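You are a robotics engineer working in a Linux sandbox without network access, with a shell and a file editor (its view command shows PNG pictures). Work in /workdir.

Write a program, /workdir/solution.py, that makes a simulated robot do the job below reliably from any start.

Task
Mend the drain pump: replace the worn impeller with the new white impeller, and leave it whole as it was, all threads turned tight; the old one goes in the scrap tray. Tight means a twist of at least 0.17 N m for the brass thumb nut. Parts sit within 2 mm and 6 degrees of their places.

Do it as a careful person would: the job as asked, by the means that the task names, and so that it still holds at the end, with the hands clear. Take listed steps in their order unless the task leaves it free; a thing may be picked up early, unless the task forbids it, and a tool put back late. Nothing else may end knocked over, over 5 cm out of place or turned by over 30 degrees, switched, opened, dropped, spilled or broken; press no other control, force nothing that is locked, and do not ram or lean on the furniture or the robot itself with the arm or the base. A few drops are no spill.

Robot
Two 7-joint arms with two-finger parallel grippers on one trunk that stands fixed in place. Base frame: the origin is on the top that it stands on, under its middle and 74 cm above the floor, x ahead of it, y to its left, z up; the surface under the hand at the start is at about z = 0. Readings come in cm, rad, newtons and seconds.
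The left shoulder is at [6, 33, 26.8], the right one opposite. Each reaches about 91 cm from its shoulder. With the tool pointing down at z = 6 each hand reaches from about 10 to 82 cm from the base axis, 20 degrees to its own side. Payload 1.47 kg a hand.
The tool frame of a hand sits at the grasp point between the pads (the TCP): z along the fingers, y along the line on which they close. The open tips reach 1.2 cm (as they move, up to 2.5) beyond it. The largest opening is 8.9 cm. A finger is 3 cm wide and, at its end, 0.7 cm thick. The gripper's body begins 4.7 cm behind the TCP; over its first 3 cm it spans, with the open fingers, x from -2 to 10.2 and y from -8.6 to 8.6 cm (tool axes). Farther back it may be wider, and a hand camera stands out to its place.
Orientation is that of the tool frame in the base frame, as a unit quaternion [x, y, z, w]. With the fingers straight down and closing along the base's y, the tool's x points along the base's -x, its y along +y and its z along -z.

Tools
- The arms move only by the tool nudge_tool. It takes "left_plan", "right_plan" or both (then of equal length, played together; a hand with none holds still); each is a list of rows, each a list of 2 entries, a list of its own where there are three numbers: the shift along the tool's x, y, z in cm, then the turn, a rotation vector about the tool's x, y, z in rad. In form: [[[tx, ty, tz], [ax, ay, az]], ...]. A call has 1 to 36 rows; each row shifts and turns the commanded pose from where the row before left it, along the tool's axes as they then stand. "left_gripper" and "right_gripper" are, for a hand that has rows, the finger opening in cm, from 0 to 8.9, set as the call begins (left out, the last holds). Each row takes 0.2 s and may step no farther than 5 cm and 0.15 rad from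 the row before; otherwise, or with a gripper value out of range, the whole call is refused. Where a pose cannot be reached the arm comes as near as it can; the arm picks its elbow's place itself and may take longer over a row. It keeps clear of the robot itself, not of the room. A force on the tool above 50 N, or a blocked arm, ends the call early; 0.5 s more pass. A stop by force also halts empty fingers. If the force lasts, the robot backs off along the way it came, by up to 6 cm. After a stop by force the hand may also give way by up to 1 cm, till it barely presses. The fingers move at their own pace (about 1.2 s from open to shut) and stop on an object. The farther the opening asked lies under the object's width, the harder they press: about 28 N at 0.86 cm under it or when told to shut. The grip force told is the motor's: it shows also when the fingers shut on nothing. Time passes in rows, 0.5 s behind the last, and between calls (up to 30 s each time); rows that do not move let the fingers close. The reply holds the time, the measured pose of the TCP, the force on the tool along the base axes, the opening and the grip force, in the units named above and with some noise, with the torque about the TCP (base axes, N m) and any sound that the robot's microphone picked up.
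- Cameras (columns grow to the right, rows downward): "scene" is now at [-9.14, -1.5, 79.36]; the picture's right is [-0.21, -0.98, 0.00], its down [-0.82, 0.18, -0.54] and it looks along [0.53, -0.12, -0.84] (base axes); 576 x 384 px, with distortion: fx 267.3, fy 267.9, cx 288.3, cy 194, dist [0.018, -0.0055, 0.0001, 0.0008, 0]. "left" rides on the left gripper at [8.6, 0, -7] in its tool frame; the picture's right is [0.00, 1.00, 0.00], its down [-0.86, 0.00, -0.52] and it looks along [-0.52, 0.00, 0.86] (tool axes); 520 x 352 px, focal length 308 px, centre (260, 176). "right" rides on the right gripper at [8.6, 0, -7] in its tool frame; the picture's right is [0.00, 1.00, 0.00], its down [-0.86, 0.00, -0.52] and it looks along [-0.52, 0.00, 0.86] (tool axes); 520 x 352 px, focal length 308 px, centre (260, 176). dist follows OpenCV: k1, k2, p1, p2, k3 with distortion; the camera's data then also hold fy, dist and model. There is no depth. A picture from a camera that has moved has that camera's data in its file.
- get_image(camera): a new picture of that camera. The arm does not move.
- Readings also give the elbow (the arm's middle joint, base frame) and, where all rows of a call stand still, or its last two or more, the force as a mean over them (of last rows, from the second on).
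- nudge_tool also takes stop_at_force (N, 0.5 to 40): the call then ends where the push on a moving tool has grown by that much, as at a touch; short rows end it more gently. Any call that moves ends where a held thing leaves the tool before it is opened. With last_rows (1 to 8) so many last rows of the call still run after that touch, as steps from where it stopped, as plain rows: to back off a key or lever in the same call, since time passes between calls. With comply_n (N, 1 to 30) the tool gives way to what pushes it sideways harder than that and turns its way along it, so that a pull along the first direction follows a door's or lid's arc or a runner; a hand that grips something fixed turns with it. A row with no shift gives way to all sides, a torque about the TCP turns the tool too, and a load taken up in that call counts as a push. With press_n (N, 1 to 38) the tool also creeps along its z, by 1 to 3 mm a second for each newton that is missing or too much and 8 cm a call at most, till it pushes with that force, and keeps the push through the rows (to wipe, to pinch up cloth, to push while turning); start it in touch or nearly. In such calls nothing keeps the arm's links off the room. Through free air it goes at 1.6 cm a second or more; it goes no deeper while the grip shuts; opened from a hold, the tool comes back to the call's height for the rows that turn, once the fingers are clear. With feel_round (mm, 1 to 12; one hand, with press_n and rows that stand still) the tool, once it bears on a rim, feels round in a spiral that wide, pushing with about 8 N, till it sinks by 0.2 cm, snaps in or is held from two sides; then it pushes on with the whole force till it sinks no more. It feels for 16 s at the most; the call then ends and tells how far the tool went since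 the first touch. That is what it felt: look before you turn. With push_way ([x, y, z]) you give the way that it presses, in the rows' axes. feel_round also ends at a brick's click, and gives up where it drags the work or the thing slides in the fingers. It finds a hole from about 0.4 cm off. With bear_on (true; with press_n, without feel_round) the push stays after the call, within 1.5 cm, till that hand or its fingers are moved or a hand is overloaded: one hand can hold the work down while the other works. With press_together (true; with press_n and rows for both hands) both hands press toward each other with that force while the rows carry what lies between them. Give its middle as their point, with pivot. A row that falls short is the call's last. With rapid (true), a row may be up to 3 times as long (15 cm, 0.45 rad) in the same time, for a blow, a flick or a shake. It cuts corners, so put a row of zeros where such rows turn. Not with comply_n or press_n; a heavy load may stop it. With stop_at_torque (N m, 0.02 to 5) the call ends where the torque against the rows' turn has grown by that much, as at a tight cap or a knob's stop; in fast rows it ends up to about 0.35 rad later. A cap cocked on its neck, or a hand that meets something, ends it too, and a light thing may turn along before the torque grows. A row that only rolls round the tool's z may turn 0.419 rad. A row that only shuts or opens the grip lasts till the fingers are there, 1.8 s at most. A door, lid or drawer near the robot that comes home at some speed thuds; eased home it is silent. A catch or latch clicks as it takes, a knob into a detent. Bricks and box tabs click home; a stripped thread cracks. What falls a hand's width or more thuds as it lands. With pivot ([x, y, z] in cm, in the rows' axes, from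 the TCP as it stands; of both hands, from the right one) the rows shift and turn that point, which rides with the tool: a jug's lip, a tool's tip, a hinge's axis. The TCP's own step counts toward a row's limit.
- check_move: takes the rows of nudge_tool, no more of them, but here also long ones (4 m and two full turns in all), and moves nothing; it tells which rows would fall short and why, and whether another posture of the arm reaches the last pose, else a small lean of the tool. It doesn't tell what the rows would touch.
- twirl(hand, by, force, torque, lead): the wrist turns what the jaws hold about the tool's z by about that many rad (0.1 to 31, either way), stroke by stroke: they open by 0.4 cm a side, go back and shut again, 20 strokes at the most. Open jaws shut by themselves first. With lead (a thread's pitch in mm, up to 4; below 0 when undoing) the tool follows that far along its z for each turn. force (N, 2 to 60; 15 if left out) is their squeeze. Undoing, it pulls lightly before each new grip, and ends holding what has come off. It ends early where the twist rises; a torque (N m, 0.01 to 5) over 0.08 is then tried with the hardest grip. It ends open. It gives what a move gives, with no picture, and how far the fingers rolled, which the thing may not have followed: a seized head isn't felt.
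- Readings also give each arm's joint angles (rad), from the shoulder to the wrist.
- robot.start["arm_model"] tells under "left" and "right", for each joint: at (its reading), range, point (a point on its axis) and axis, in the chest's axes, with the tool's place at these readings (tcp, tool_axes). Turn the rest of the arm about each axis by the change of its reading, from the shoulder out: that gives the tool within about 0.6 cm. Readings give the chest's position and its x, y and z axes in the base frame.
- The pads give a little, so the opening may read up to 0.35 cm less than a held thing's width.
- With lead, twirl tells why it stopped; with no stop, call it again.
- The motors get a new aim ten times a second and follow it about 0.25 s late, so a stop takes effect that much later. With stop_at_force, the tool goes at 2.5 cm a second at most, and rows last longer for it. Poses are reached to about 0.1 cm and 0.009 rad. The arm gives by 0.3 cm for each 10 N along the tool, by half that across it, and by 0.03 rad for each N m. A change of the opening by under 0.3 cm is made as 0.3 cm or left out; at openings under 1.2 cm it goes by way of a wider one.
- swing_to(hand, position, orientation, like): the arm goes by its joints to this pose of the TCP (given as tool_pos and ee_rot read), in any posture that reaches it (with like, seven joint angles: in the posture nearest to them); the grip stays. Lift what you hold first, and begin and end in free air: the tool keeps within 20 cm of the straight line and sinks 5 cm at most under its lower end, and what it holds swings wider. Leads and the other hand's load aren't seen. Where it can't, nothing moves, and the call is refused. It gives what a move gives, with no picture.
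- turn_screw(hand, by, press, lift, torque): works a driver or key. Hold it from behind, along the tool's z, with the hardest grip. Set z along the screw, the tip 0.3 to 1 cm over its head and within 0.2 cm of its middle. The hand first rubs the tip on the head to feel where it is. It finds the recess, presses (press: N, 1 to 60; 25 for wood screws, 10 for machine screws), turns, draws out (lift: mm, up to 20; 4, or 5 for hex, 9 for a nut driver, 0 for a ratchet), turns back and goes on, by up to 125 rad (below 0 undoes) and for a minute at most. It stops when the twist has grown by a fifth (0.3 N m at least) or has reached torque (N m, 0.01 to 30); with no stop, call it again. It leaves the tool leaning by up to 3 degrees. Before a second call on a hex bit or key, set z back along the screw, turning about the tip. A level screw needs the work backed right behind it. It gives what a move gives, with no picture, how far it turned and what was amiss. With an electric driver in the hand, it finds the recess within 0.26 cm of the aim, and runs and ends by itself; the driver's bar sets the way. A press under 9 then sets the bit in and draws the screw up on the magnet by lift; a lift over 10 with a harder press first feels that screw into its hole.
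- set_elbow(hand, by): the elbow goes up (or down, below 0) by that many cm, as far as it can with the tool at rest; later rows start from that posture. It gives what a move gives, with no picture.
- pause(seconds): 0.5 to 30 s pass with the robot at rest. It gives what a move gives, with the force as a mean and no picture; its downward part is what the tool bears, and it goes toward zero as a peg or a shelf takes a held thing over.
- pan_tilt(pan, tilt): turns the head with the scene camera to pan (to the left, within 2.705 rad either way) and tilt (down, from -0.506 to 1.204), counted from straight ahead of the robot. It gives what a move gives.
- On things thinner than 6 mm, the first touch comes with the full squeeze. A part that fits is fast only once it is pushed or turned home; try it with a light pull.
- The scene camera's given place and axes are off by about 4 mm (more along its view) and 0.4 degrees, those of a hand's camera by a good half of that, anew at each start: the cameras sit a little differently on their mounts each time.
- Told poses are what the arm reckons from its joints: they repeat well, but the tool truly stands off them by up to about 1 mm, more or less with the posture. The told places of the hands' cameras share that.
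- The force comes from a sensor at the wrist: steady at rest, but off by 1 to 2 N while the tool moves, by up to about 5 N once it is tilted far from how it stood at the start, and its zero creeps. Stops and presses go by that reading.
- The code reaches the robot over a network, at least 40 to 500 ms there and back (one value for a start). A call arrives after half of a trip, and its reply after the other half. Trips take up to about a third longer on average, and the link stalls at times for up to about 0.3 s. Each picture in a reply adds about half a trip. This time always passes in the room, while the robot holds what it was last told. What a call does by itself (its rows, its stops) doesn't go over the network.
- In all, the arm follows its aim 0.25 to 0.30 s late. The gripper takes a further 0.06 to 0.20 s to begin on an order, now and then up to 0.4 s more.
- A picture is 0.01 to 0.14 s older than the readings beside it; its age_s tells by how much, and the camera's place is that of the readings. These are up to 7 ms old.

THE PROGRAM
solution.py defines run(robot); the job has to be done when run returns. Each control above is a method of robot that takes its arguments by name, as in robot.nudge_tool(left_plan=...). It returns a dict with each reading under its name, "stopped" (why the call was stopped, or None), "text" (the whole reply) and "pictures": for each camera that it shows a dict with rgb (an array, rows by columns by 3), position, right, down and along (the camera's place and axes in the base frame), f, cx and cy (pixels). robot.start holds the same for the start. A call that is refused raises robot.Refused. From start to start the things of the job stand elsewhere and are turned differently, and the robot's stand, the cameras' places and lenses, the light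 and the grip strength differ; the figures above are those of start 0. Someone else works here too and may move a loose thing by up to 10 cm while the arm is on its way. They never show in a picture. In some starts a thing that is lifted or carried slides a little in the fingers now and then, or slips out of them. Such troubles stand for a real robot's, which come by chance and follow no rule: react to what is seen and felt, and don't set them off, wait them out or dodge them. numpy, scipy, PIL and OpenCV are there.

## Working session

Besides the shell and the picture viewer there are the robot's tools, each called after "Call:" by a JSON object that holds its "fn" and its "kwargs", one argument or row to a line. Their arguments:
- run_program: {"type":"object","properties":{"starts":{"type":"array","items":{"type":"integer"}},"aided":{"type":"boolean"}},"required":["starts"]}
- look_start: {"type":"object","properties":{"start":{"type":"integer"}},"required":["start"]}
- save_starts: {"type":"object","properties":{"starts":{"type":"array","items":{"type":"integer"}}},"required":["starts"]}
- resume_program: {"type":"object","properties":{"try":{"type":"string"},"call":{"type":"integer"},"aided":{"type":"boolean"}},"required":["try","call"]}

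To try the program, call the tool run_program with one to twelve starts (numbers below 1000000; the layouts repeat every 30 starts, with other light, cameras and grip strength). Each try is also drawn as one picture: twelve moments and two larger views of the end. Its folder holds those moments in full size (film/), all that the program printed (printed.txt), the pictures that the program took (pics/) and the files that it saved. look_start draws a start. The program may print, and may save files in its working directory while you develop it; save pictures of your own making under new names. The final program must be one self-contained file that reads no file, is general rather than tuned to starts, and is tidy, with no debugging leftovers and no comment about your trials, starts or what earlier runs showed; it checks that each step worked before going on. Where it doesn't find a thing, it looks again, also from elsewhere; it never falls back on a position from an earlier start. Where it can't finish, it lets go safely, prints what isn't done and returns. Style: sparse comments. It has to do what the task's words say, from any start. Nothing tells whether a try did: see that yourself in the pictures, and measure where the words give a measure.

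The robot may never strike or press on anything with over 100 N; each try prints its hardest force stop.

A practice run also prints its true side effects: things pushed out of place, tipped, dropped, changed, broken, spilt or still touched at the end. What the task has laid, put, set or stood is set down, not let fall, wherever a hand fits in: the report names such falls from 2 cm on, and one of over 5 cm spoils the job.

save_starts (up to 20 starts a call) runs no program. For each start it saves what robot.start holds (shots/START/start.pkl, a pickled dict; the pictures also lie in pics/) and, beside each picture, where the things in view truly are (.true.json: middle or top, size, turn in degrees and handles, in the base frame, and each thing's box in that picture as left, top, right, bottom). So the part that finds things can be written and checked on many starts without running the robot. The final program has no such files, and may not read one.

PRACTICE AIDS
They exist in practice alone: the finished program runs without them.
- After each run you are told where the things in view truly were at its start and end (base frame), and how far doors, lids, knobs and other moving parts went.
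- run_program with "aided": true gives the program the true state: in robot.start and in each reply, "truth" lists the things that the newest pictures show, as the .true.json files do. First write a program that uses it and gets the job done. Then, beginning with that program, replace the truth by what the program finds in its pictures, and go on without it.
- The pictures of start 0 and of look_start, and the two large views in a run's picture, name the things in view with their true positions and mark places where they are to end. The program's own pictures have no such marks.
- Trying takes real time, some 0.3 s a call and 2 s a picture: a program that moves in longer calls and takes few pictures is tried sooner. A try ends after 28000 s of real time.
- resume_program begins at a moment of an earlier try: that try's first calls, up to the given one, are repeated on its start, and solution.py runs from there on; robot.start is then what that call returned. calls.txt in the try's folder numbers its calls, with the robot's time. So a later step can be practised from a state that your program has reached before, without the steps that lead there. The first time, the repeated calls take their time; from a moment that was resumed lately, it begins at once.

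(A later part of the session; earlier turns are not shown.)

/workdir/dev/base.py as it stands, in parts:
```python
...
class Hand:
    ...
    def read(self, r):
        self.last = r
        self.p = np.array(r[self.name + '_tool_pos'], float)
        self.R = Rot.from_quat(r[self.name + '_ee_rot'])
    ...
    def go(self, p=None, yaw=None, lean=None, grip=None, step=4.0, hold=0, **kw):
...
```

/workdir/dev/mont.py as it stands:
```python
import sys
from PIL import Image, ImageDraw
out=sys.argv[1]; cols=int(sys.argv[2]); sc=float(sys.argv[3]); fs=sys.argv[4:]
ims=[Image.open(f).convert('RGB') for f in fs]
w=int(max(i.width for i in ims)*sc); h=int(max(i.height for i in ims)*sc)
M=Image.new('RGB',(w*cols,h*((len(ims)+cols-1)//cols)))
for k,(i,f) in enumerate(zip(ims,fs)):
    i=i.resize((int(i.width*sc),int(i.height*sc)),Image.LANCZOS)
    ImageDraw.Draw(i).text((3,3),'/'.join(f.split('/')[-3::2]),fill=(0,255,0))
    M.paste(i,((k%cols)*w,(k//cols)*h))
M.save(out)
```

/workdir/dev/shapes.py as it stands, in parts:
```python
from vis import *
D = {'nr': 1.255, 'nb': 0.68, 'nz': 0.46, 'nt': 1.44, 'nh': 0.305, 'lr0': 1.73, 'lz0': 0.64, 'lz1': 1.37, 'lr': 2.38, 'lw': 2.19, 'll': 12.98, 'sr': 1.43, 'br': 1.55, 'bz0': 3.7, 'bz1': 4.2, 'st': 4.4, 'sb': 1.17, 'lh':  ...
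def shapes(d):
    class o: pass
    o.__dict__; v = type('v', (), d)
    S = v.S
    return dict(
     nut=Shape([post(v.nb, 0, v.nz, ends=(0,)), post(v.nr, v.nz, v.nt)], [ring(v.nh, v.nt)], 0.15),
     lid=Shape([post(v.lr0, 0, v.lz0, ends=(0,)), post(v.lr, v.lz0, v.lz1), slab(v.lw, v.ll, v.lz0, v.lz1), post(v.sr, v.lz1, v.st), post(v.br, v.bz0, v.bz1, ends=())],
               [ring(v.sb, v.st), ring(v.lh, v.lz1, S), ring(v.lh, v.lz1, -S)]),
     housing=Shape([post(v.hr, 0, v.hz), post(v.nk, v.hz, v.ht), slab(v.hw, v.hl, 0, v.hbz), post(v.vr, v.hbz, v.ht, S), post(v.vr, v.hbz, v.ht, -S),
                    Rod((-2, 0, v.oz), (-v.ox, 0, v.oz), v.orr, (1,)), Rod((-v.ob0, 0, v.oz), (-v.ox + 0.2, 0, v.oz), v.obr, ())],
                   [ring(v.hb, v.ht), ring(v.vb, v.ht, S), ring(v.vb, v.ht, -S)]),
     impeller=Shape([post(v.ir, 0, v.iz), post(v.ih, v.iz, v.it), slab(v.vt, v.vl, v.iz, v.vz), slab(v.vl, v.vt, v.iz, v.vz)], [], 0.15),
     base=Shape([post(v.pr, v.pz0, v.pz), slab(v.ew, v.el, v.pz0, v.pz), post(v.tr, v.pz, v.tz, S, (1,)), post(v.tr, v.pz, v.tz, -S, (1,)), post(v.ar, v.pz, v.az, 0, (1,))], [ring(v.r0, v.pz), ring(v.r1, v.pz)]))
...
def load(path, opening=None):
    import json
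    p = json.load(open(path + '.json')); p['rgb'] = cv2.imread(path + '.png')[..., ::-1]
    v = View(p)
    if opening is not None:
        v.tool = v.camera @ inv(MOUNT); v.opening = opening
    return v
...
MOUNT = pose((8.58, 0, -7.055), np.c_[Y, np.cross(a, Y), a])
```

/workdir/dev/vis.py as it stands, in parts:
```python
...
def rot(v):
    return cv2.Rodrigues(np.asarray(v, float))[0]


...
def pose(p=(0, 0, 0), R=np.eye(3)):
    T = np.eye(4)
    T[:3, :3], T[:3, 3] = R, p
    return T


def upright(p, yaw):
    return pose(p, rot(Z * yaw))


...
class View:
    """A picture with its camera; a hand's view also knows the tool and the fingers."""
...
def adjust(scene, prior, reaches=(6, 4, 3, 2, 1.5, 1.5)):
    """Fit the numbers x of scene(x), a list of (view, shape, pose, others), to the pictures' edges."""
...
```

View /workdir/v/a.png

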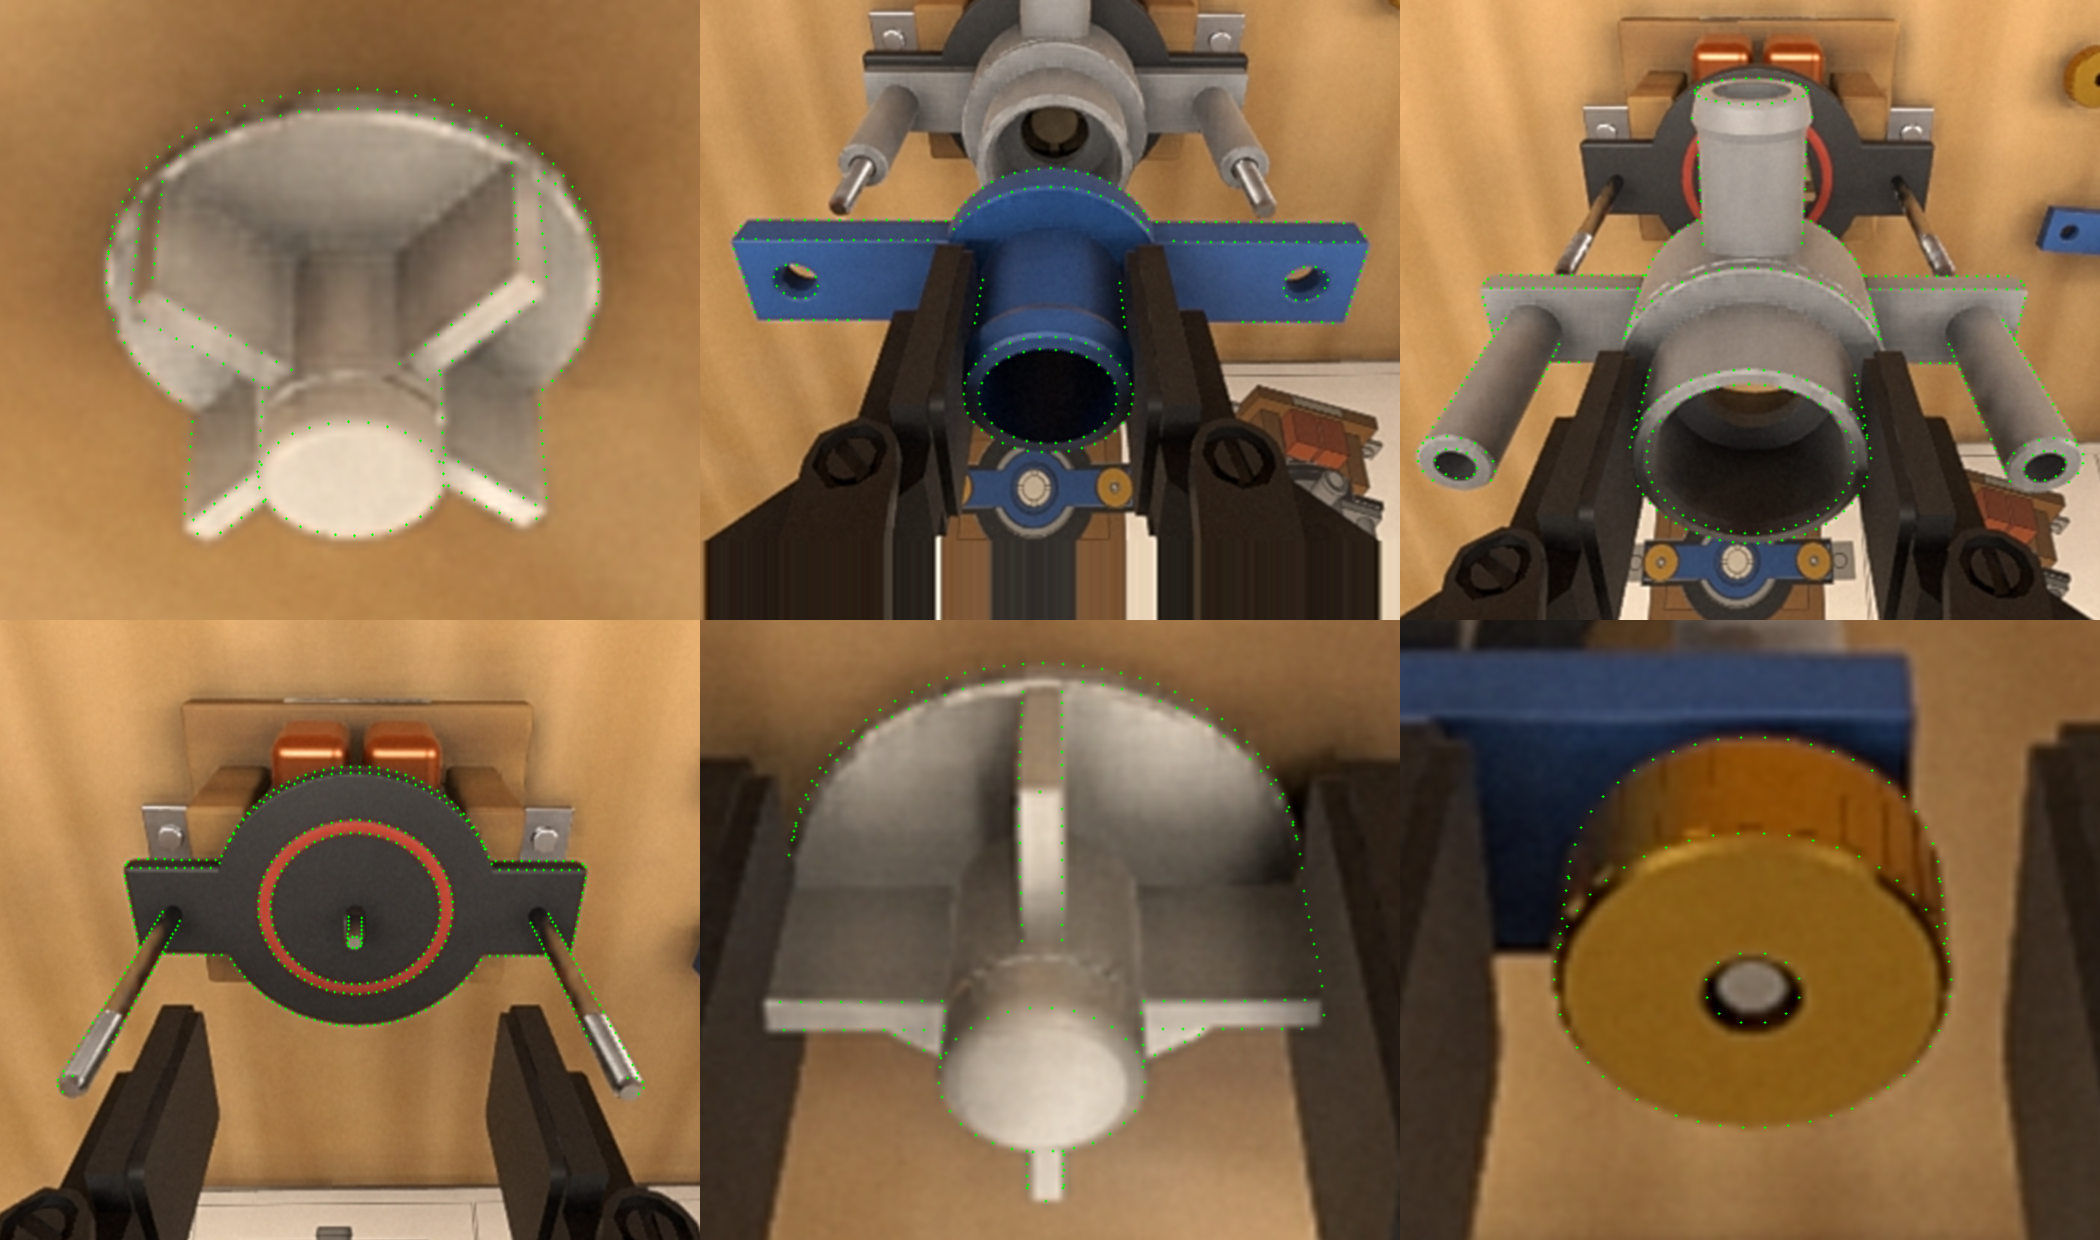

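```bash
cd /workdir; python - <<'E'
import re
s=open('dev/shapes.py').read()
new="""D = {'nr': 1.255, 'nb': 0.68, 'nz': 0.46, 'nt': 1.44, 'nh': 0.305, 'lr0': 1.73, 'lz0': 0.64, 'lz1': 1.37, 'lr': 2.38, 'lw': 2.19, 'll': 12.98, 'sr': 1.43, 'br': 1.55, 'bz0': 3.7, 'bz1': 4.2, 'st': 4.4, 'sb': 1.17, 'lh': 0.46, 'hr': 2.9, 'hz': 2.91, 'nk': 2.2, 'ht': 5.17, 'hb': 1.9, 'hw': 2.2, 'hl': 13.0, 'hbz': 0.64, 'vr': 0.69, 'vb': 0.38, 'orr': 1.06, 'oz': 1.42, 'ox': 5.87, 'obr': 1.14, 'ob0': 5.1, 'ir': 2.1, 'iz': 0.23, 'ih': 0.73, 'it': 2.22, 'vt': 0.29, 'vz': 1.58, 'vl': 4.18, 'pr': 4.18, 'pz0': 6.17, 'pz': 6.8, 'ew': 2.88, 'el': 13.24, 'r0': 2.51, 'r1': 2.87, 'tr': 0.278, 'tz': 14.09, 'S': 5.4, 'ar': 0.19, 'az': 8.5}
"""
a=s.index('D = dict('); b=s.index('def shapes')
open('dev/shapes.py','w').write(s[:a]+new+s[b:])
E
cat > dev/t3.py <<'E'
import sys,pickle,time; sys.path.insert(0,'dev')
from shapes import *
S=shapes(D)
cal=pickle.load(open('runs/018_start2/cal.pkl','rb'))
c=np.array([31.8,-10,0])
def stack(T):
    return [(S['base'],T),(S['housing'],T@pose((0,0,6.8))),(S['lid'],T@pose((0,0,11.4))),(S['nut'],T@pose((0,5.4,12.8))),(S['nut'],T@pose((0,-5.4,12.8)))]
for hand in ('left','right'):
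  L=[(r,p) for h,r,p in cal if h==hand]
  for conv in ('cam','tool'):
    V=[];base=[]
    for r,p in L:
        if 'pictures' in p: p=p['pictures'][hand]
        tool=pose(r[hand+'_tool_pos'],Rot.from_quat(r[hand+'_ee_rot']).as_matrix())
        v=View(p,tool=tool,opening=8.88); V.append(v); base.append(v.camera if conv=='cam' else tool@MOUNT)
    def scene(x,idx=range(len(V))):
        it=stack(upright(c+x[:3],x[3])); out=[]
        for j in idx:
            v=V[j]; v.camera=base[j]@pose(x[4:7],rot(x[7:10]))
            out+=[(v,s,T,[o for m,o in enumerate(it) if m!=k]) for k,(s,T) in enumerate(it)]
        return out
    t=time.time()
    x,sc=adjust(scene,[1,1,.05,.05,.3,.3,.3,.01,.01,.01],(8,6,4,3,2,1.5,1.5))
    print(hand,conv,np.round(x,4),'score %.3f'%sc,'%.1fs'%(time.time()-t))
    for j in range(len(V)):
        y,sc=adjust(lambda y:scene(np.r_[x[:4]+y,x[4:]],[j]),[1,1,1,.05],(2,1.5,1.5))
        print('   ',np.round(V[j].tool[:3,3],1),np.round(y*[10,10,10,57],2),'%.2f'%sc)
E
python dev/t3.py
```

```text
left cam [-0.0097  0.0568  0.0012  0.0062  0.1668 -0.0954  0.0555  0.0019  0.0005
 -0.0042] score 0.656 1.1s
    [ 31.8 -10.   30.1] [-0.15  0.73 -0.33 -0.08] 0.69
    [ 31.8 -10.   21. ] [-0.41  0.12 -0.48 -0.  ] 0.72
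    [ 34.8 -10.   21. ] [ 0.14  0.07 -0.27  0.03] 0.72
    [ 31.8 -10.   21. ] [ 0.05 -0.21  0.27 -0.01] 0.69
    [ 31.8 -10.   20.9] [-0.15  0.04 -0.48  0.04] 0.68
    [ 31.8 -10.   30. ] [-0.28 -0.05 -0.86  0.07] 0.68
    [ 31.8 -10.   20.9] [-0.09 -0.31  0.14 -0.14] 0.70
    [ 28.7 -10.   26. ] [ 0.05  0.06  0.38 -0.1 ] 0.73
    [ 28.8 -10.   26. ] [-0.13 -0.02  0.35 -0.01] 0.70
    [ 31.7 -10.   20.9] [ 0.13 -0.13 -0.18  0.01] 0.73
left tool [ 0.0211  0.0434  0.0119  0.0023  0.1196 -0.0455  0.0596  0.0035  0.003
 -0.0019] score 0.686 1.1s
    [ 31.8 -10.   30.1] [-0.21 -0.09  0.67 -0.02] 0.69
    [ 31.8 -10.   21. ] [ 0.24  0.07 -0.05 -0.03] 0.72
    [ 34.8 -10.   21. ] [ 0.05  0.07 -0.28 -0.01] 0.72
    [ 31.8 -10.   21. ] [ 0.07  0.02 -0.11  0.08] 0.70
    [ 31.8 -10.   20.9] [-0.16 -0.12 -0.3   0.12] 0.69
    [ 31.8 -10.   30. ] [-0.55 -0.05 -1.08  0.1 ] 0.69
    [ 31.8 -10.   20.9] [-0.04 -0.18 -0.05 -0.01] 0.71
    [ 28.7 -10.   26. ] [ 0.05  0.11 -0.06 -0.1 ] 0.73
    [ 28.8 -10.   26. ] [ 0.24 -0.01  0.1   0.18] 0.70
    [ 31.7 -10.   20.9] [-0.3   0.13 -0.01 -0.02] 0.73
right cam [-0.0673 -0.001   0.0084  0.0008  0.0543 -0.1186  0.2711 -0.0033 -0.0011
  0.0004] score 0.704 1.1s
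    [ 31.8 -10.   30. ] [ 0.03 -0.19  0.32 -0.04] 0.70
    [ 31.8 -10.   21. ] [0.16 0.08 0.16 0.04] 0.74
    [ 34.8 -10.   21. ] [ 0.07 -0.15 -0.23 -0.06] 0.73
    [ 31.8 -10.   21. ] [-0.12  0.12 -0.08 -0.04] 0.71
    [ 31.8 -10.   21. ] [-0.08  0.02 -0.11  0.03] 0.74
    [ 31.8 -10.   30.1] [-0.01  0.09 -0.54 -0.06] 0.67
    [ 31.8 -10.   20.9] [-0.11 -0.    0.07  0.08] 0.72
    [ 28.8 -10.   26. ] [-0.17 -0.23  0.36  0.08] 0.72
    [ 28.8 -10.   26. ] [ 0.15 -0.14 -0.09 -0.02] 0.73
    [ 31.9 -10.   21. ] [-0.03  0.06 -0.25 -0.02] 0.75
right tool [ 6.500e-03 -5.530e-02  1.010e-02  1.000e-04  5.880e-02 -8.120e-02
  2.694e-01 -2.000e-03 -2.000e-04  7.000e-04] score 0.702 1.1s
    [ 31.8 -10.   30. ] [-0.09 -0.5   0.41 -0.09] 0.71
    [ 31.8 -10.   21. ] [ 0.   -0.05 -0.09  0.12] 0.75
    [ 34.8 -10.   21. ] [-0.04 -0.08 -0.03 -0.05] 0.72
    [ 31.8 -10.   21. ] [-0.04  0.25 -0.06 -0.07] 0.71
    [ 31.8 -10.   21. ] [-0.03  0.03 -0.02  0.03] 0.73
    [ 31.8 -10.   30.1] [-0.23  0.06 -0.18 -0.1 ] 0.67
    [ 31.8 -10.   20.9] [-0.03  0.09 -0.28  0.1 ] 0.71
    [ 28.8 -10.   26. ] [-0.14 -0.17  0.07  0.  ] 0.71
    [ 28.8 -10.   26. ] [ 0.17  0.07  0.05 -0.08] 0.73
    [ 31.9 -10.   21. ] [ 0.18  0.1  -0.05 -0.03] 0.75
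```

```bash
cd /workdir; cp dev/base.py solution.py; cat >> solution.py <<'E'

import pickle
def run(robot):
    st = robot.start
    H = {n: Hand(robot, n, st) for n in ('left', 'right')}
    for n, h in H.items():
        print(n, h.cp, round(h.yaw, 2))
        h.go([25, 62 * h.side, 38], yaw=1.57 * h.side + (0 if h.side > 0 else -0.0))
        print('  ', h.p, h.last['stopped'], h.last[n + '_joint angles'])
    robot.pan_tilt(pan=0, tilt=1.0)
    r = robot.get_image(camera='scene')
    pickle.dump(r, open('scene.pkl', 'wb'))
E
python - <<'E'
import json,glob,pickle,numpy as np
for s in range(30):
    t=json.load(open(f'shots/{s}/pics/000_scene.true.json'))
    st=pickle.load(open(f'shots/{s}/start.pkl','rb'))
    if s==0: print(json.dumps(t)[:2500])
    print(s, st['left_tool_pos'], st['right_tool_pos'], st['left_joint angles'][6], st['right_joint angles'][6])
E
```

```text
{"time_s": 0.0, "things": [{"name": "white impeller", "centre": [52.2, 5.6, 1.2], "size": [4.2, 4.2, 2.3], "yaw": 81.0, "tilt": 0, "foot_top_z": [0.0, 2.3], "box": [228, 170, 240, 182]}, {"name": "pump housing", "centre": [35.3, -10.0, 9.4], "size": [13.0, 8.8, 5.2], "yaw": -90.0, "tilt": 0, "foot_top_z": [6.8, 12.0], "box": [263, 184, 305, 208]}, {"name": "inlet lid", "centre": [36.8, -10.0, 13.6], "size": [13.0, 4.8, 4.4], "yaw": -90.0, "tilt": 0, "foot_top_z": [11.4, 15.8], "box": [263, 173, 306, 191]}, {"name": "brass thumb nut", "centre": [36.8, -4.6, 13.5], "size": [2.5, 2.5, 1.5], "yaw": -90.0, "tilt": 0, "foot_top_z": [12.8, 14.3], "box": [262, 180, 271, 188]}, {"name": "brass thumb nut", "centre": [36.8, -15.4, 13.5], "size": [2.5, 2.5, 1.5], "yaw": -90.0, "tilt": 0, "foot_top_z": [12.8, 14.3], "box": [297, 174, 306, 182]}, {"name": "scrap tray", "centre": [32.1, -39.8, 1.4], "size": [11.0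, 13.0, 2.8], "yaw": -91.0, "tilt": 0, "foot_top_z": [0.0, 2.8], "box": [351, 178, 383, 217]}, {"name": "leaflet", "centre": [61.3, -22.8, 13.3], "size": [42.0, 19.3, 26.5], "yaw": -95.0, "tilt": 0, "foot_top_z": [0.0, 26.5], "box": [242, 72, 367, 171]}]}
0 [39.15, 0.94, 39.6] [43.68, -44.57, 35.09] -2.375 2.587
1 [38.45, 7.46, 40.45] [31.92, -22.71, 37.96] -2.48 -2.405
2 [38.94, 4.36, 31.32] [36.83, -28.06, 38.04] -2.435 -2.416
3 [34.6, 18.33, 35.66] [36.62, -13.81, 40.46] -2.363 -2.433
4 [34.46, 18.57, 42.54] [37.07, -12.6, 39.3] -2.396 -2.456
5 [37.13, 12.45, 40.84] [32.2, -22.32, 39.79] -2.531 -2.403
6 [37.95, 9.61, 35.23] [34.03, -19.36, 44.13] -2.461 -2.407
7 [45.64, 7.6, 42.99] [31.5, -23.33, 43.72] -2.567 -2.412
8 [37.07, 12.69, 41.42] [36.21, -14.9, 35.59] -2.428 -2.44
9 [36.33, 14.67, 42.76] [36.29, -14.81, 42.19] -2.436 -2.464
10 [35.36, 16.81, 42.46] [36.5, -14.21, 34.01] -2.346 -2.443
11 [37.61, 11.0, 35.94] [32.49, -22.04, 38.99] -2.517 -2.403
12 [37.23, 12.09, 44.13] [36.68, -28.19, 38.23] -2.456 -2.416
13 [37.98, 9.42, 43.0] [32.37, -22.03, 38.72] -2.47 -2.403
14 [41.42, 20.74, 43.89] [35.65, -16.38, 35.17] -2.463 -2.447
15 [37.73, 10.57, 42.52] [35.35, -16.82, 36.13] -2.473 -2.456
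16 [33.63, 20.08, 40.05] [37.85, -9.76, 35.36] -2.382 -2.466
17 [37.69, 10.61, 41.59] [35.58, -29.53, 35.84] -2.515 -2.403
18 [35.73, 15.99, 38.51] [37.82, -10.13, 43.38] -2.475 -2.48
19 [39.17, -1.68, 40.59] [36.06, -28.97, 36.42] -2.327 -2.409
20 [38.47, 6.99, 44.25] [31.76, -23.0, 40.89] -2.482 -2.407
21 [32.34, 22.17, 44.0] [36.73, -13.58, 43.21] -2.274 -2.447
22 [38.91, 4.11, 31.38] [33.93, -31.47, 35.9] -2.428 -2.484
23 [38.04, 26.38, 37.7] [45.68, -7.7, 40.75] -2.335 -2.571
24 [36.65, 13.76, 35.7] [33.66, -20.04, 43.5] -2.536 -2.396
25 [31.29, 23.54, 41.8] [46.04, -4.8, 34.19] -2.377 -2.525
26 [45.72, 7.61, 43.16] [37.4, -27.31, 36.36] -2.56 -2.435
27 [35.35, 29.88, 41.67] [39.06, -2.07, 41.77] -2.342 -2.393
28 [37.73, 10.57, 33.72] [33.26, -20.69, 40.31] -2.512 -2.402
29 [37.92, 9.85, 39.56] [33.65, -19.96, 42.27] -2.48 -2.395
```

Call:
{"fn": "run_program", "kwargs": {
  "starts": [0,2,3,4,5,7,9,11,15,18,22,27],
  "aided": true
}}

```text
start 0: the program ran to its end; ended at 13 s after 4 calls; force stops 0; side effects: none; picture: runs/019_start0/film.png
truly, at the start (base frame, cm): white impeller middle [52.2, 5.6, 1.2], turned 81.0 degrees; pump housing middle [35.3, -10.0, 9.4], turned -90.0 degrees; inlet lid middle [36.8, -10.0, 13.6], turned -90.0 degrees; brass thumb nut middle [36.8, -4.6, 13.5], turned -90.0 degrees; brass thumb nut middle [36.8, -15.4, 13.5], turned -90.0 degrees; scrap tray middle [32.1, -39.8, 1.4], turned -91.0 degrees; leaflet middle [61.3, -22.8, 13.3], turned -95.0 degrees
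truly, at the end (base frame, cm): white impeller middle [52.2, 5.6, 1.2], turned 81.0 degrees; pump housing middle [35.3, -10.0, 9.4], turned -90.0 degrees; inlet lid middle [36.8, -10.0, 13.6], turned -90.0 degrees; brass thumb nut middle [36.8, -4.6, 13.5], turned -90.0 degrees; brass thumb nut middle [36.8, -15.4, 13.5], turned -90.0 degrees; scrap tray inside top [32.1, -39.8, 0.3], turned -91.0 degrees; scrap tray middle [32.1, -39.8, 1.4], turned -91.0 degrees
left [39.15  0.94 39.6 ] 0.0
   [24.98 62.03 38.06] None [-0.003, -0.604, -0.67, 1.997, -0.363, 1.639, -2.178]
right [ 43.68 -44.57  35.09] -6.28
   [ 25.   -61.96  38.18] None [-0.443, -0.475, -0.4, 2.009, -0.176, 1.574, -2.374]

start 2: the program ran to its end; ended at 9 s after 4 calls; force stops 0; side effects: none; picture: runs/019_start2/film.png
truly, at the start (base frame, cm): white impeller middle [22.6, 33.6, 1.2], turned 84.0 degrees; pump housing middle [30.3, -10.0, 9.4], turned -90.0 degrees; inlet lid middle [31.8, -10.0, 13.6], turned -90.0 degrees; brass thumb nut middle [31.8, -4.6, 13.5], turned -90.0 degrees; brass thumb nut middle [31.8, -15.4, 13.5], turned -90.0 degrees; scrap tray inside top [26.3, -41.7, 0.3], turned -70.0 degrees; leaflet middle [53.0, -0.5, 13.3], turned -86.0 degrees; scrap tray middle [26.3, -41.7, 1.4], turned -70.0 degrees
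truly, at the end (base frame, cm): white impeller middle [22.6, 33.6, 1.2], turned 84.0 degrees; pump housing middle [30.3, -10.0, 9.4], turned -90.0 degrees; inlet lid middle [31.8, -10.0, 13.6], turned -90.0 degrees; brass thumb nut middle [31.8, -4.6, 13.5], turned -90.0 degrees; brass thumb nut middle [31.8, -15.4, 13.5], turned -90.0 degrees; scrap tray inside top [26.3, -41.7, 0.3], turned -70.0 degrees; scrap tray middle [26.3, -41.7, 1.4], turned -70.0 degrees
left [38.94  4.36 31.32] 0.0
   [25.04 62.01 38.14] None [-0.019, -0.599, -0.663, 1.995, -0.353, 1.635, -2.187]
right [ 36.83 -28.06  38.04] -0.0
   [ 24.99 -61.92  37.96] None [0.579, -0.995, -0.819, 1.948, -0.707, 1.911, -1.794]

start 3: the program ran to its end; ended at 8 s after 4 calls; force stops 0; side effects: none; picture: runs/019_start3/film.png
truly, at the start (base frame, cm): white impeller middle [31.9, 24.1, 1.2], turned 70.0 degrees; pump housing middle [35.3, 5.0, 9.4], turned -90.0 degrees; inlet lid middle [36.8, 5.0, 13.6], turned -90.0 degrees; brass thumb nut middle [36.8, 10.4, 13.5], turned -90.0 degrees; brass thumb nut middle [36.8, -0.4, 13.5], turned -90.0 degrees; scrap tray inside top [26.2, -21.4, 0.3], turned -120.0 degrees; leaflet middle [60.3, 14.8, 13.3], turned -107.0 degrees; scrap tray middle [26.2, -21.4, 1.4], turned -120.0 degrees
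truly, at the end (base frame, cm): white impeller middle [31.9, 24.1, 1.2], turned 70.0 degrees; pump housing middle [35.3, 5.0, 9.4], turned -90.0 degrees; inlet lid middle [36.8, 5.0, 13.6], turned -90.0 degrees; brass thumb nut middle [36.8, 10.4, 13.5], turned -90.0 degrees; brass thumb nut middle [36.8, -0.4, 13.5], turned -90.0 degrees; scrap tray inside top [26.2, -21.4, 0.3], turned -120.0 degrees
left [34.6  18.33 35.66] 0.0
   [24.89 62.04 38.11] None [0.469, -0.906, -0.819, 1.957, -0.637, 1.84, -1.874]
right [ 36.62 -13.81  40.46] -0.0
   [ 25.1  -61.89  38.01] None [0.375, -0.829, -0.806, 1.972, -0.576, 1.778, -1.944]

start 4: the program ran to its end; ended at 10 s after 4 calls; force stops 0; side effects: none; picture: runs/019_start4/film.png
truly, at the start (base frame, cm): white impeller middle [30.7, 17.6, 1.2], turned 127.0 degrees; pump housing middle [30.3, 5.0, 9.4], turned -90.0 degrees; inlet lid middle [31.8, 5.0, 13.6], turned -90.0 degrees; brass thumb nut middle [31.8, 10.4, 13.5], turned -90.0 degrees; brass thumb nut middle [31.8, -0.4, 13.5], turned -90.0 degrees; scrap tray inside top [34.1, -25.3, 0.3], turned -112.0 degrees; scrap tray middle [34.1, -25.3, 1.4], turned -112.0 degrees; leaflet middle [63.1, 7.0, 13.3], turned -90.0 degrees
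truly, at the end (base frame, cm): white impeller middle [30.7, 17.6, 1.2], turned 127.0 degrees; pump housing middle [30.3, 5.0, 9.4], turned -90.0 degrees; inlet lid middle [31.8, 5.0, 13.6], turned -90.0 degrees; brass thumb nut middle [31.8, 10.4, 13.5], turned -90.0 degrees; brass thumb nut middle [31.8, -0.4, 13.5], turned -90.0 degrees; scrap tray inside top [34.1, -25.3, 0.3], turned -112.0 degrees
left [34.46 18.57 42.54] -0.0
   [25.06 61.94 37.97] None [0.489, -0.922, -0.819, 1.962, -0.651, 1.845, -1.859]
right [ 37.07 -12.6   39.3 ] 0.0
   [ 25.08 -61.96  38.03] None [0.309, -0.782, -0.791, 1.979, -0.538, 1.745, -1.988]

start 5: the program ran to its end; ended at 8 s after 4 calls; force stops 0; side effects: none; picture: runs/019_start5/film.png
truly, at the start (base frame, cm): white impeller middle [24.7, -4.1, 1.2], turned -154.0 degrees; pump housing middle [35.3, 0.0, 9.4], turned -90.0 degrees; inlet lid middle [36.8, 0.0, 13.6], turned -90.0 degrees; brass thumb nut middle [36.8, 5.4, 13.5], turned -90.0 degrees; brass thumb nut middle [36.8, -5.4, 13.5], turned -90.0 degrees; scrap tray inside top [37.0, -31.3, 0.3], turned -78.0 degrees; leaflet middle [58.8, 1.8, 13.3], turned -105.0 degrees; scrap tray middle [37.0, -31.3, 1.4], turned -78.0 degrees
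truly, at the end (base frame, cm): white impeller middle [24.7, -4.1, 1.2], turned -154.0 degrees; pump housing middle [35.3, 0.0, 9.4], turned -90.0 degrees; inlet lid middle [36.8, 0.0, 13.6], turned -90.0 degrees; brass thumb nut middle [36.8, 5.4, 13.5], turned -90.0 degrees; brass thumb nut middle [36.8, -5.4, 13.5], turned -90.0 degrees; scrap tray inside top [37.0, -31.3, 0.3], turned -78.0 degrees
left [37.13 12.45 40.84] -0.0
   [25.   62.04 37.95] None [0.087, -0.651, -0.717, 1.995, -0.41, 1.66, -2.124]
right [ 32.2  -22.32  39.79] -0.0
   [ 24.92 -62.02  37.97] None [0.45, -0.888, -0.819, 1.963, -0.627, 1.824, -1.894]

start 7: the program ran to its end; ended at 9 s after 4 calls; force stops 0; side effects: none; picture: runs/019_start7/film.png
truly, at the start (base frame, cm): white impeller middle [41.1, -4.3, 1.2], turned -165.0 degrees; pump housing middle [30.3, -5.0, 9.4], turned -90.0 degrees; inlet lid middle [31.8, -5.0, 13.6], turned -90.0 degrees; brass thumb nut middle [31.8, 0.4, 13.5], turned -90.0 degrees; brass thumb nut middle [31.8, -10.4, 13.5], turned -90.0 degrees; scrap tray inside top [27.9, -26.9, 0.3], turned -76.0 degrees; scrap tray middle [27.9, -26.9, 1.4], turned -76.0 degrees
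truly, at the end (base frame, cm): white impeller middle [41.1, -4.3, 1.2], turned -165.0 degrees; pump housing middle [30.3, -5.0, 9.4], turned -90.0 degrees; inlet lid middle [31.8, -5.0, 13.6], turned -90.0 degrees; brass thumb nut middle [31.8, 0.4, 13.5], turned -90.0 degrees; brass thumb nut middle [31.8, -10.4, 13.5], turned -90.0 degrees; scrap tray inside top [27.9, -26.9, 0.3], turned -76.0 degrees
left [45.64  7.6  42.99] 0.0
   [25.01 61.96 38.05] None [-0.194, -0.541, -0.56, 2.011, -0.278, 1.597, -2.271]
right [ 31.5  -23.33  43.72] -0.0
   [ 25.02 -62.    37.99] None [0.478, -0.913, -0.82, 1.96, -0.642, 1.84, -1.869]

start 9: the program ran to its end; ended at 10 s after 4 calls; force stops 0; side effects: none; picture: runs/019_start9/film.png
truly, at the start (base frame, cm): white impeller middle [30.9, 15.8, 1.2], turned -106.0 degrees; pump housing middle [35.3, 0.0, 9.4], turned -90.0 degrees; inlet lid middle [36.8, 0.0, 13.6], turned -90.0 degrees; brass thumb nut middle [36.8, 5.4, 13.5], turned -90.0 degrees; brass thumb nut middle [36.8, -5.4, 13.5], turned -90.0 degrees; scrap tray inside top [30.0, -33.1, 0.3], turned -100.0 degrees; leaflet middle [56.4, 1.3, 13.3], turned -76.0 degrees
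truly, at the end (base frame, cm): white impeller middle [30.9, 15.8, 1.2], turned -106.0 degrees; pump housing middle [35.3, 0.0, 9.4], turned -90.0 degrees; inlet lid middle [36.8, 0.0, 13.6], turned -90.0 degrees; brass thumb nut middle [36.8, 5.4, 13.5], turned -90.0 degrees; brass thumb nut middle [36.8, -5.4, 13.5], turned -90.0 degrees; scrap tray inside top [30.0, -33.1, 0.3], turned -100.0 degrees
left [36.33 14.67 42.76] 0.0
   [25.1  61.89 37.92] None [0.4, -0.846, -0.813, 1.97, -0.59, 1.791, -1.925]
right [ 36.29 -14.81  42.19] -0.0
   [ 25.04 -62.    38.04] None [0.34, -0.806, -0.801, 1.974, -0.555, 1.759, -1.97]

start 11: the program ran to its end; ended at 9 s after 4 calls; force stops 0; side effects: none; picture: runs/019_start11/film.png
truly, at the start (base frame, cm): white impeller middle [32.5, 10.2, 1.2], turned -28.0 degrees; pump housing middle [35.3, -5.0, 9.4], turned -90.0 degrees; inlet lid middle [36.8, -5.0, 13.6], turned -90.0 degrees; brass thumb nut middle [36.8, 0.4, 13.5], turned -90.0 degrees; brass thumb nut middle [36.8, -10.4, 13.5], turned -90.0 degrees; scrap tray inside top [39.4, -42.7, 0.3], turned -56.0 degrees; leaflet middle [64.2, -1.2, 13.3], turned -82.0 degrees; scrap tray middle [39.4, -42.7, 1.4], turned -56.0 degrees
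truly, at the end (base frame, cm): white impeller middle [32.5, 10.2, 1.2], turned -28.0 degrees; pump housing middle [35.3, -5.0, 9.4], turned -90.0 degrees; inlet lid middle [36.8, -5.0, 13.6], turned -90.0 degrees; brass thumb nut middle [36.8, 0.4, 13.5], turned -90.0 degrees; brass thumb nut middle [36.8, -10.4, 13.5], turned -90.0 degrees; scrap tray inside top [39.4, -42.7, 0.3], turned -56.0 degrees; scrap tray middle [39.4, -42.7, 1.4], turned -56.0 degrees
left [37.61 11.   35.94] -0.0
   [24.89 62.01 38.05] None [0.04, -0.632, -0.693, 1.997, -0.386, 1.649, -2.152]
right [ 32.49 -22.04  38.99] -0.0
   [ 24.9  -61.98  38.  ] None [0.435, -0.885, -0.812, 1.969, -0.621, 1.817, -1.895]

start 15: the program ran to its end; ended at 9 s after 4 calls; force stops 0; side effects: none; picture: runs/019_start15/film.png
truly, at the start (base frame, cm): white impeller middle [11.9, 14.3, 1.2], turned -126.0 degrees; pump housing middle [20.3, 0.0, 9.4], turned -90.0 degrees; inlet lid middle [21.8, 0.0, 13.6], turned -90.0 degrees; brass thumb nut middle [21.8, 5.4, 13.5], turned -90.0 degrees; brass thumb nut middle [21.8, -5.4, 13.5], turned -90.0 degrees; scrap tray inside top [32.4, -30.9, 0.3], turned -115.0 degrees; leaflet middle [45.7, 0.0, 13.3], turned -88.0 degrees; scrap tray middle [32.4, -30.9, 1.4], turned -115.0 degrees
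truly, at the end (base frame, cm): white impeller middle [11.9, 14.3, 1.2], turned -126.0 degrees; pump housing middle [20.3, 0.0, 9.4], turned -90.0 degrees; inlet lid middle [21.8, 0.0, 13.6], turned -90.0 degrees; brass thumb nut middle [21.8, 5.4, 13.5], turned -90.0 degrees; brass thumb nut middle [21.8, -5.4, 13.5], turned -90.0 degrees; scrap tray inside top [32.4, -30.9, 0.3], turned -115.0 degrees
left [37.73 10.57 42.52] -0.0
   [25.01 61.9  38.01] None [0.232, -0.737, -0.768, 1.988, -0.494, 1.714, -2.033]
right [ 35.35 -16.82  36.13] -0.0
   [ 24.91 -62.07  38.04] None [0.314, -0.789, -0.798, 1.974, -0.539, 1.751, -1.986]

start 18: the program ran to its end; ended at 9 s after 4 calls; force stops 0; side effects: none; picture: runs/019_start18/film.png
truly, at the start (base frame, cm): white impeller middle [21.6, 13.3, 1.2], turned 48.0 degrees; pump housing middle [30.3, 5.0, 9.4], turned -90.0 degrees; inlet lid middle [31.8, 5.0, 13.6], turned -90.0 degrees; brass thumb nut middle [31.8, 10.4, 13.5], turned -90.0 degrees; brass thumb nut middle [31.8, -0.4, 13.5], turned -90.0 degrees; scrap tray inside top [24.0, -23.7, 0.3], turned -80.0 degrees; leaflet middle [53.5, 14.1, 13.3], turned -99.0 degrees
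truly, at the end (base frame, cm): white impeller middle [21.6, 13.3, 1.2], turned 48.0 degrees; pump housing middle [30.3, 5.0, 9.4], turned -90.0 degrees; inlet lid middle [31.8, 5.0, 13.6], turned -90.0 degrees; brass thumb nut middle [31.8, 10.4, 13.5], turned -90.0 degrees; brass thumb nut middle [31.8, -0.4, 13.5], turned -90.0 degrees; scrap tray inside top [24.0, -23.7, 0.3], turned -80.0 degrees
left [35.73 15.99 38.51] -0.0
   [24.85 62.05 38.01] None [0.281, -0.768, -0.789, 1.979, -0.52, 1.737, -2.012]
right [ 37.82 -10.13  43.38] -0.0
   [ 25.02 -61.89  38.04] None [0.202, -0.719, -0.761, 1.988, -0.471, 1.702, -2.056]

start 22: the program ran to its end; ended at 8 s after 4 calls; force stops 0; side effects: none; picture: runs/019_start22/film.png
truly, at the start (base frame, cm): white impeller middle [30.3, 0.3, 1.2], turned -138.0 degrees; pump housing middle [35.3, -10.0, 9.4], turned -90.0 degrees; inlet lid middle [36.8, -10.0, 13.6], turned -90.0 degrees; brass thumb nut middle [36.8, -4.6, 13.5], turned -90.0 degrees; brass thumb nut middle [36.8, -15.4, 13.5], turned -90.0 degrees; scrap tray inside top [31.7, -34.3, 0.3], turned -77.0 degrees; leaflet middle [56.1, 2.5, 13.3], turned -76.0 degrees; scrap tray middle [31.7, -34.3, 1.4], turned -77.0 degrees
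truly, at the end (base frame, cm): white impeller middle [30.3, 0.3, 1.2], turned -138.0 degrees; pump housing middle [35.3, -10.0, 9.4], turned -90.0 degrees; inlet lid middle [36.8, -10.0, 13.6], turned -90.0 degrees; brass thumb nut middle [36.8, -4.6, 13.5], turned -90.0 degrees; brass thumb nut middle [36.8, -15.4, 13.5], turned -90.0 degrees; scrap tray inside top [31.7, -34.3, 0.3], turned -77.0 degrees
left [38.91  4.11 31.38] 0.0
   [24.92 62.07 38.08] None [0.012, -0.616, -0.679, 1.997, -0.375, 1.644, -2.171]
right [ 33.93 -31.47  35.9 ] -0.0
   [ 24.98 -62.03  38.05] None [0.508, -0.935, -0.822, 1.955, -0.661, 1.861, -1.85]

start 27: the program ran to its end; ended at 8 s after 4 calls; force stops 0; side effects: none; picture: runs/019_start27/film.png
truly, at the start (base frame, cm): white impeller middle [26.2, 24.4, 1.2], turned -67.0 degrees; pump housing middle [35.3, 15.0, 9.4], turned -90.0 degrees; inlet lid middle [36.8, 15.0, 13.6], turned -90.0 degrees; brass thumb nut middle [36.8, 20.4, 13.5], turned -90.0 degrees; brass thumb nut middle [36.8, 9.6, 13.5], turned -90.0 degrees; scrap tray inside top [30.2, -19.4, 0.3], turned -80.0 degrees; leaflet middle [56.8, 20.5, 13.3], turned -87.0 degrees
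truly, at the end (base frame, cm): white impeller middle [26.2, 24.4, 1.2], turned -67.0 degrees; pump housing middle [35.3, 15.0, 9.4], turned -90.0 degrees; inlet lid middle [36.8, 15.0, 13.6], turned -90.0 degrees; brass thumb nut middle [36.8, 20.4, 13.5], turned -90.0 degrees; brass thumb nut middle [36.8, 9.6, 13.5], turned -90.0 degrees; scrap tray inside top [30.2, -19.4, 0.3], turned -80.0 degrees; mending kit box middle [27.8, -87.0, 1.2], turned -93.0 degrees; laundry soap box middle [17.8, -87.0, 1.6], turned -86.0 degrees
left [35.35 29.88 41.67] -0.0
   [25.   62.03 37.99] None [0.71, -1.115, -0.799, 1.932, -0.794, 2.014, -1.695]
right [39.06 -2.07 41.77] 0.0
   [ 25.   -62.03  37.9 ] None [0.068, -0.641, -0.707, 1.998, -0.401, 1.653, -2.136]
```

```bash
cd /workdir; ls runs/019_start0 runs/019_start0/pics; python dev/mont.py v/a.png 3 1 $(for s in 0 2 3 4 5 7 9 11 15 18 22 27; do ls runs/019_start$s/pics/*scene.png | tail -1; done)
```

```text
runs/019_start0:
calls.txt
film
film.png
pics
printed.txt
scene.pkl
solution.py

runs/019_start0/pics:
000_left.json
000_left.png
000_right.json
000_right.png
000_scene.json
000_scene.png
005_scene.json
005_scene.png
```

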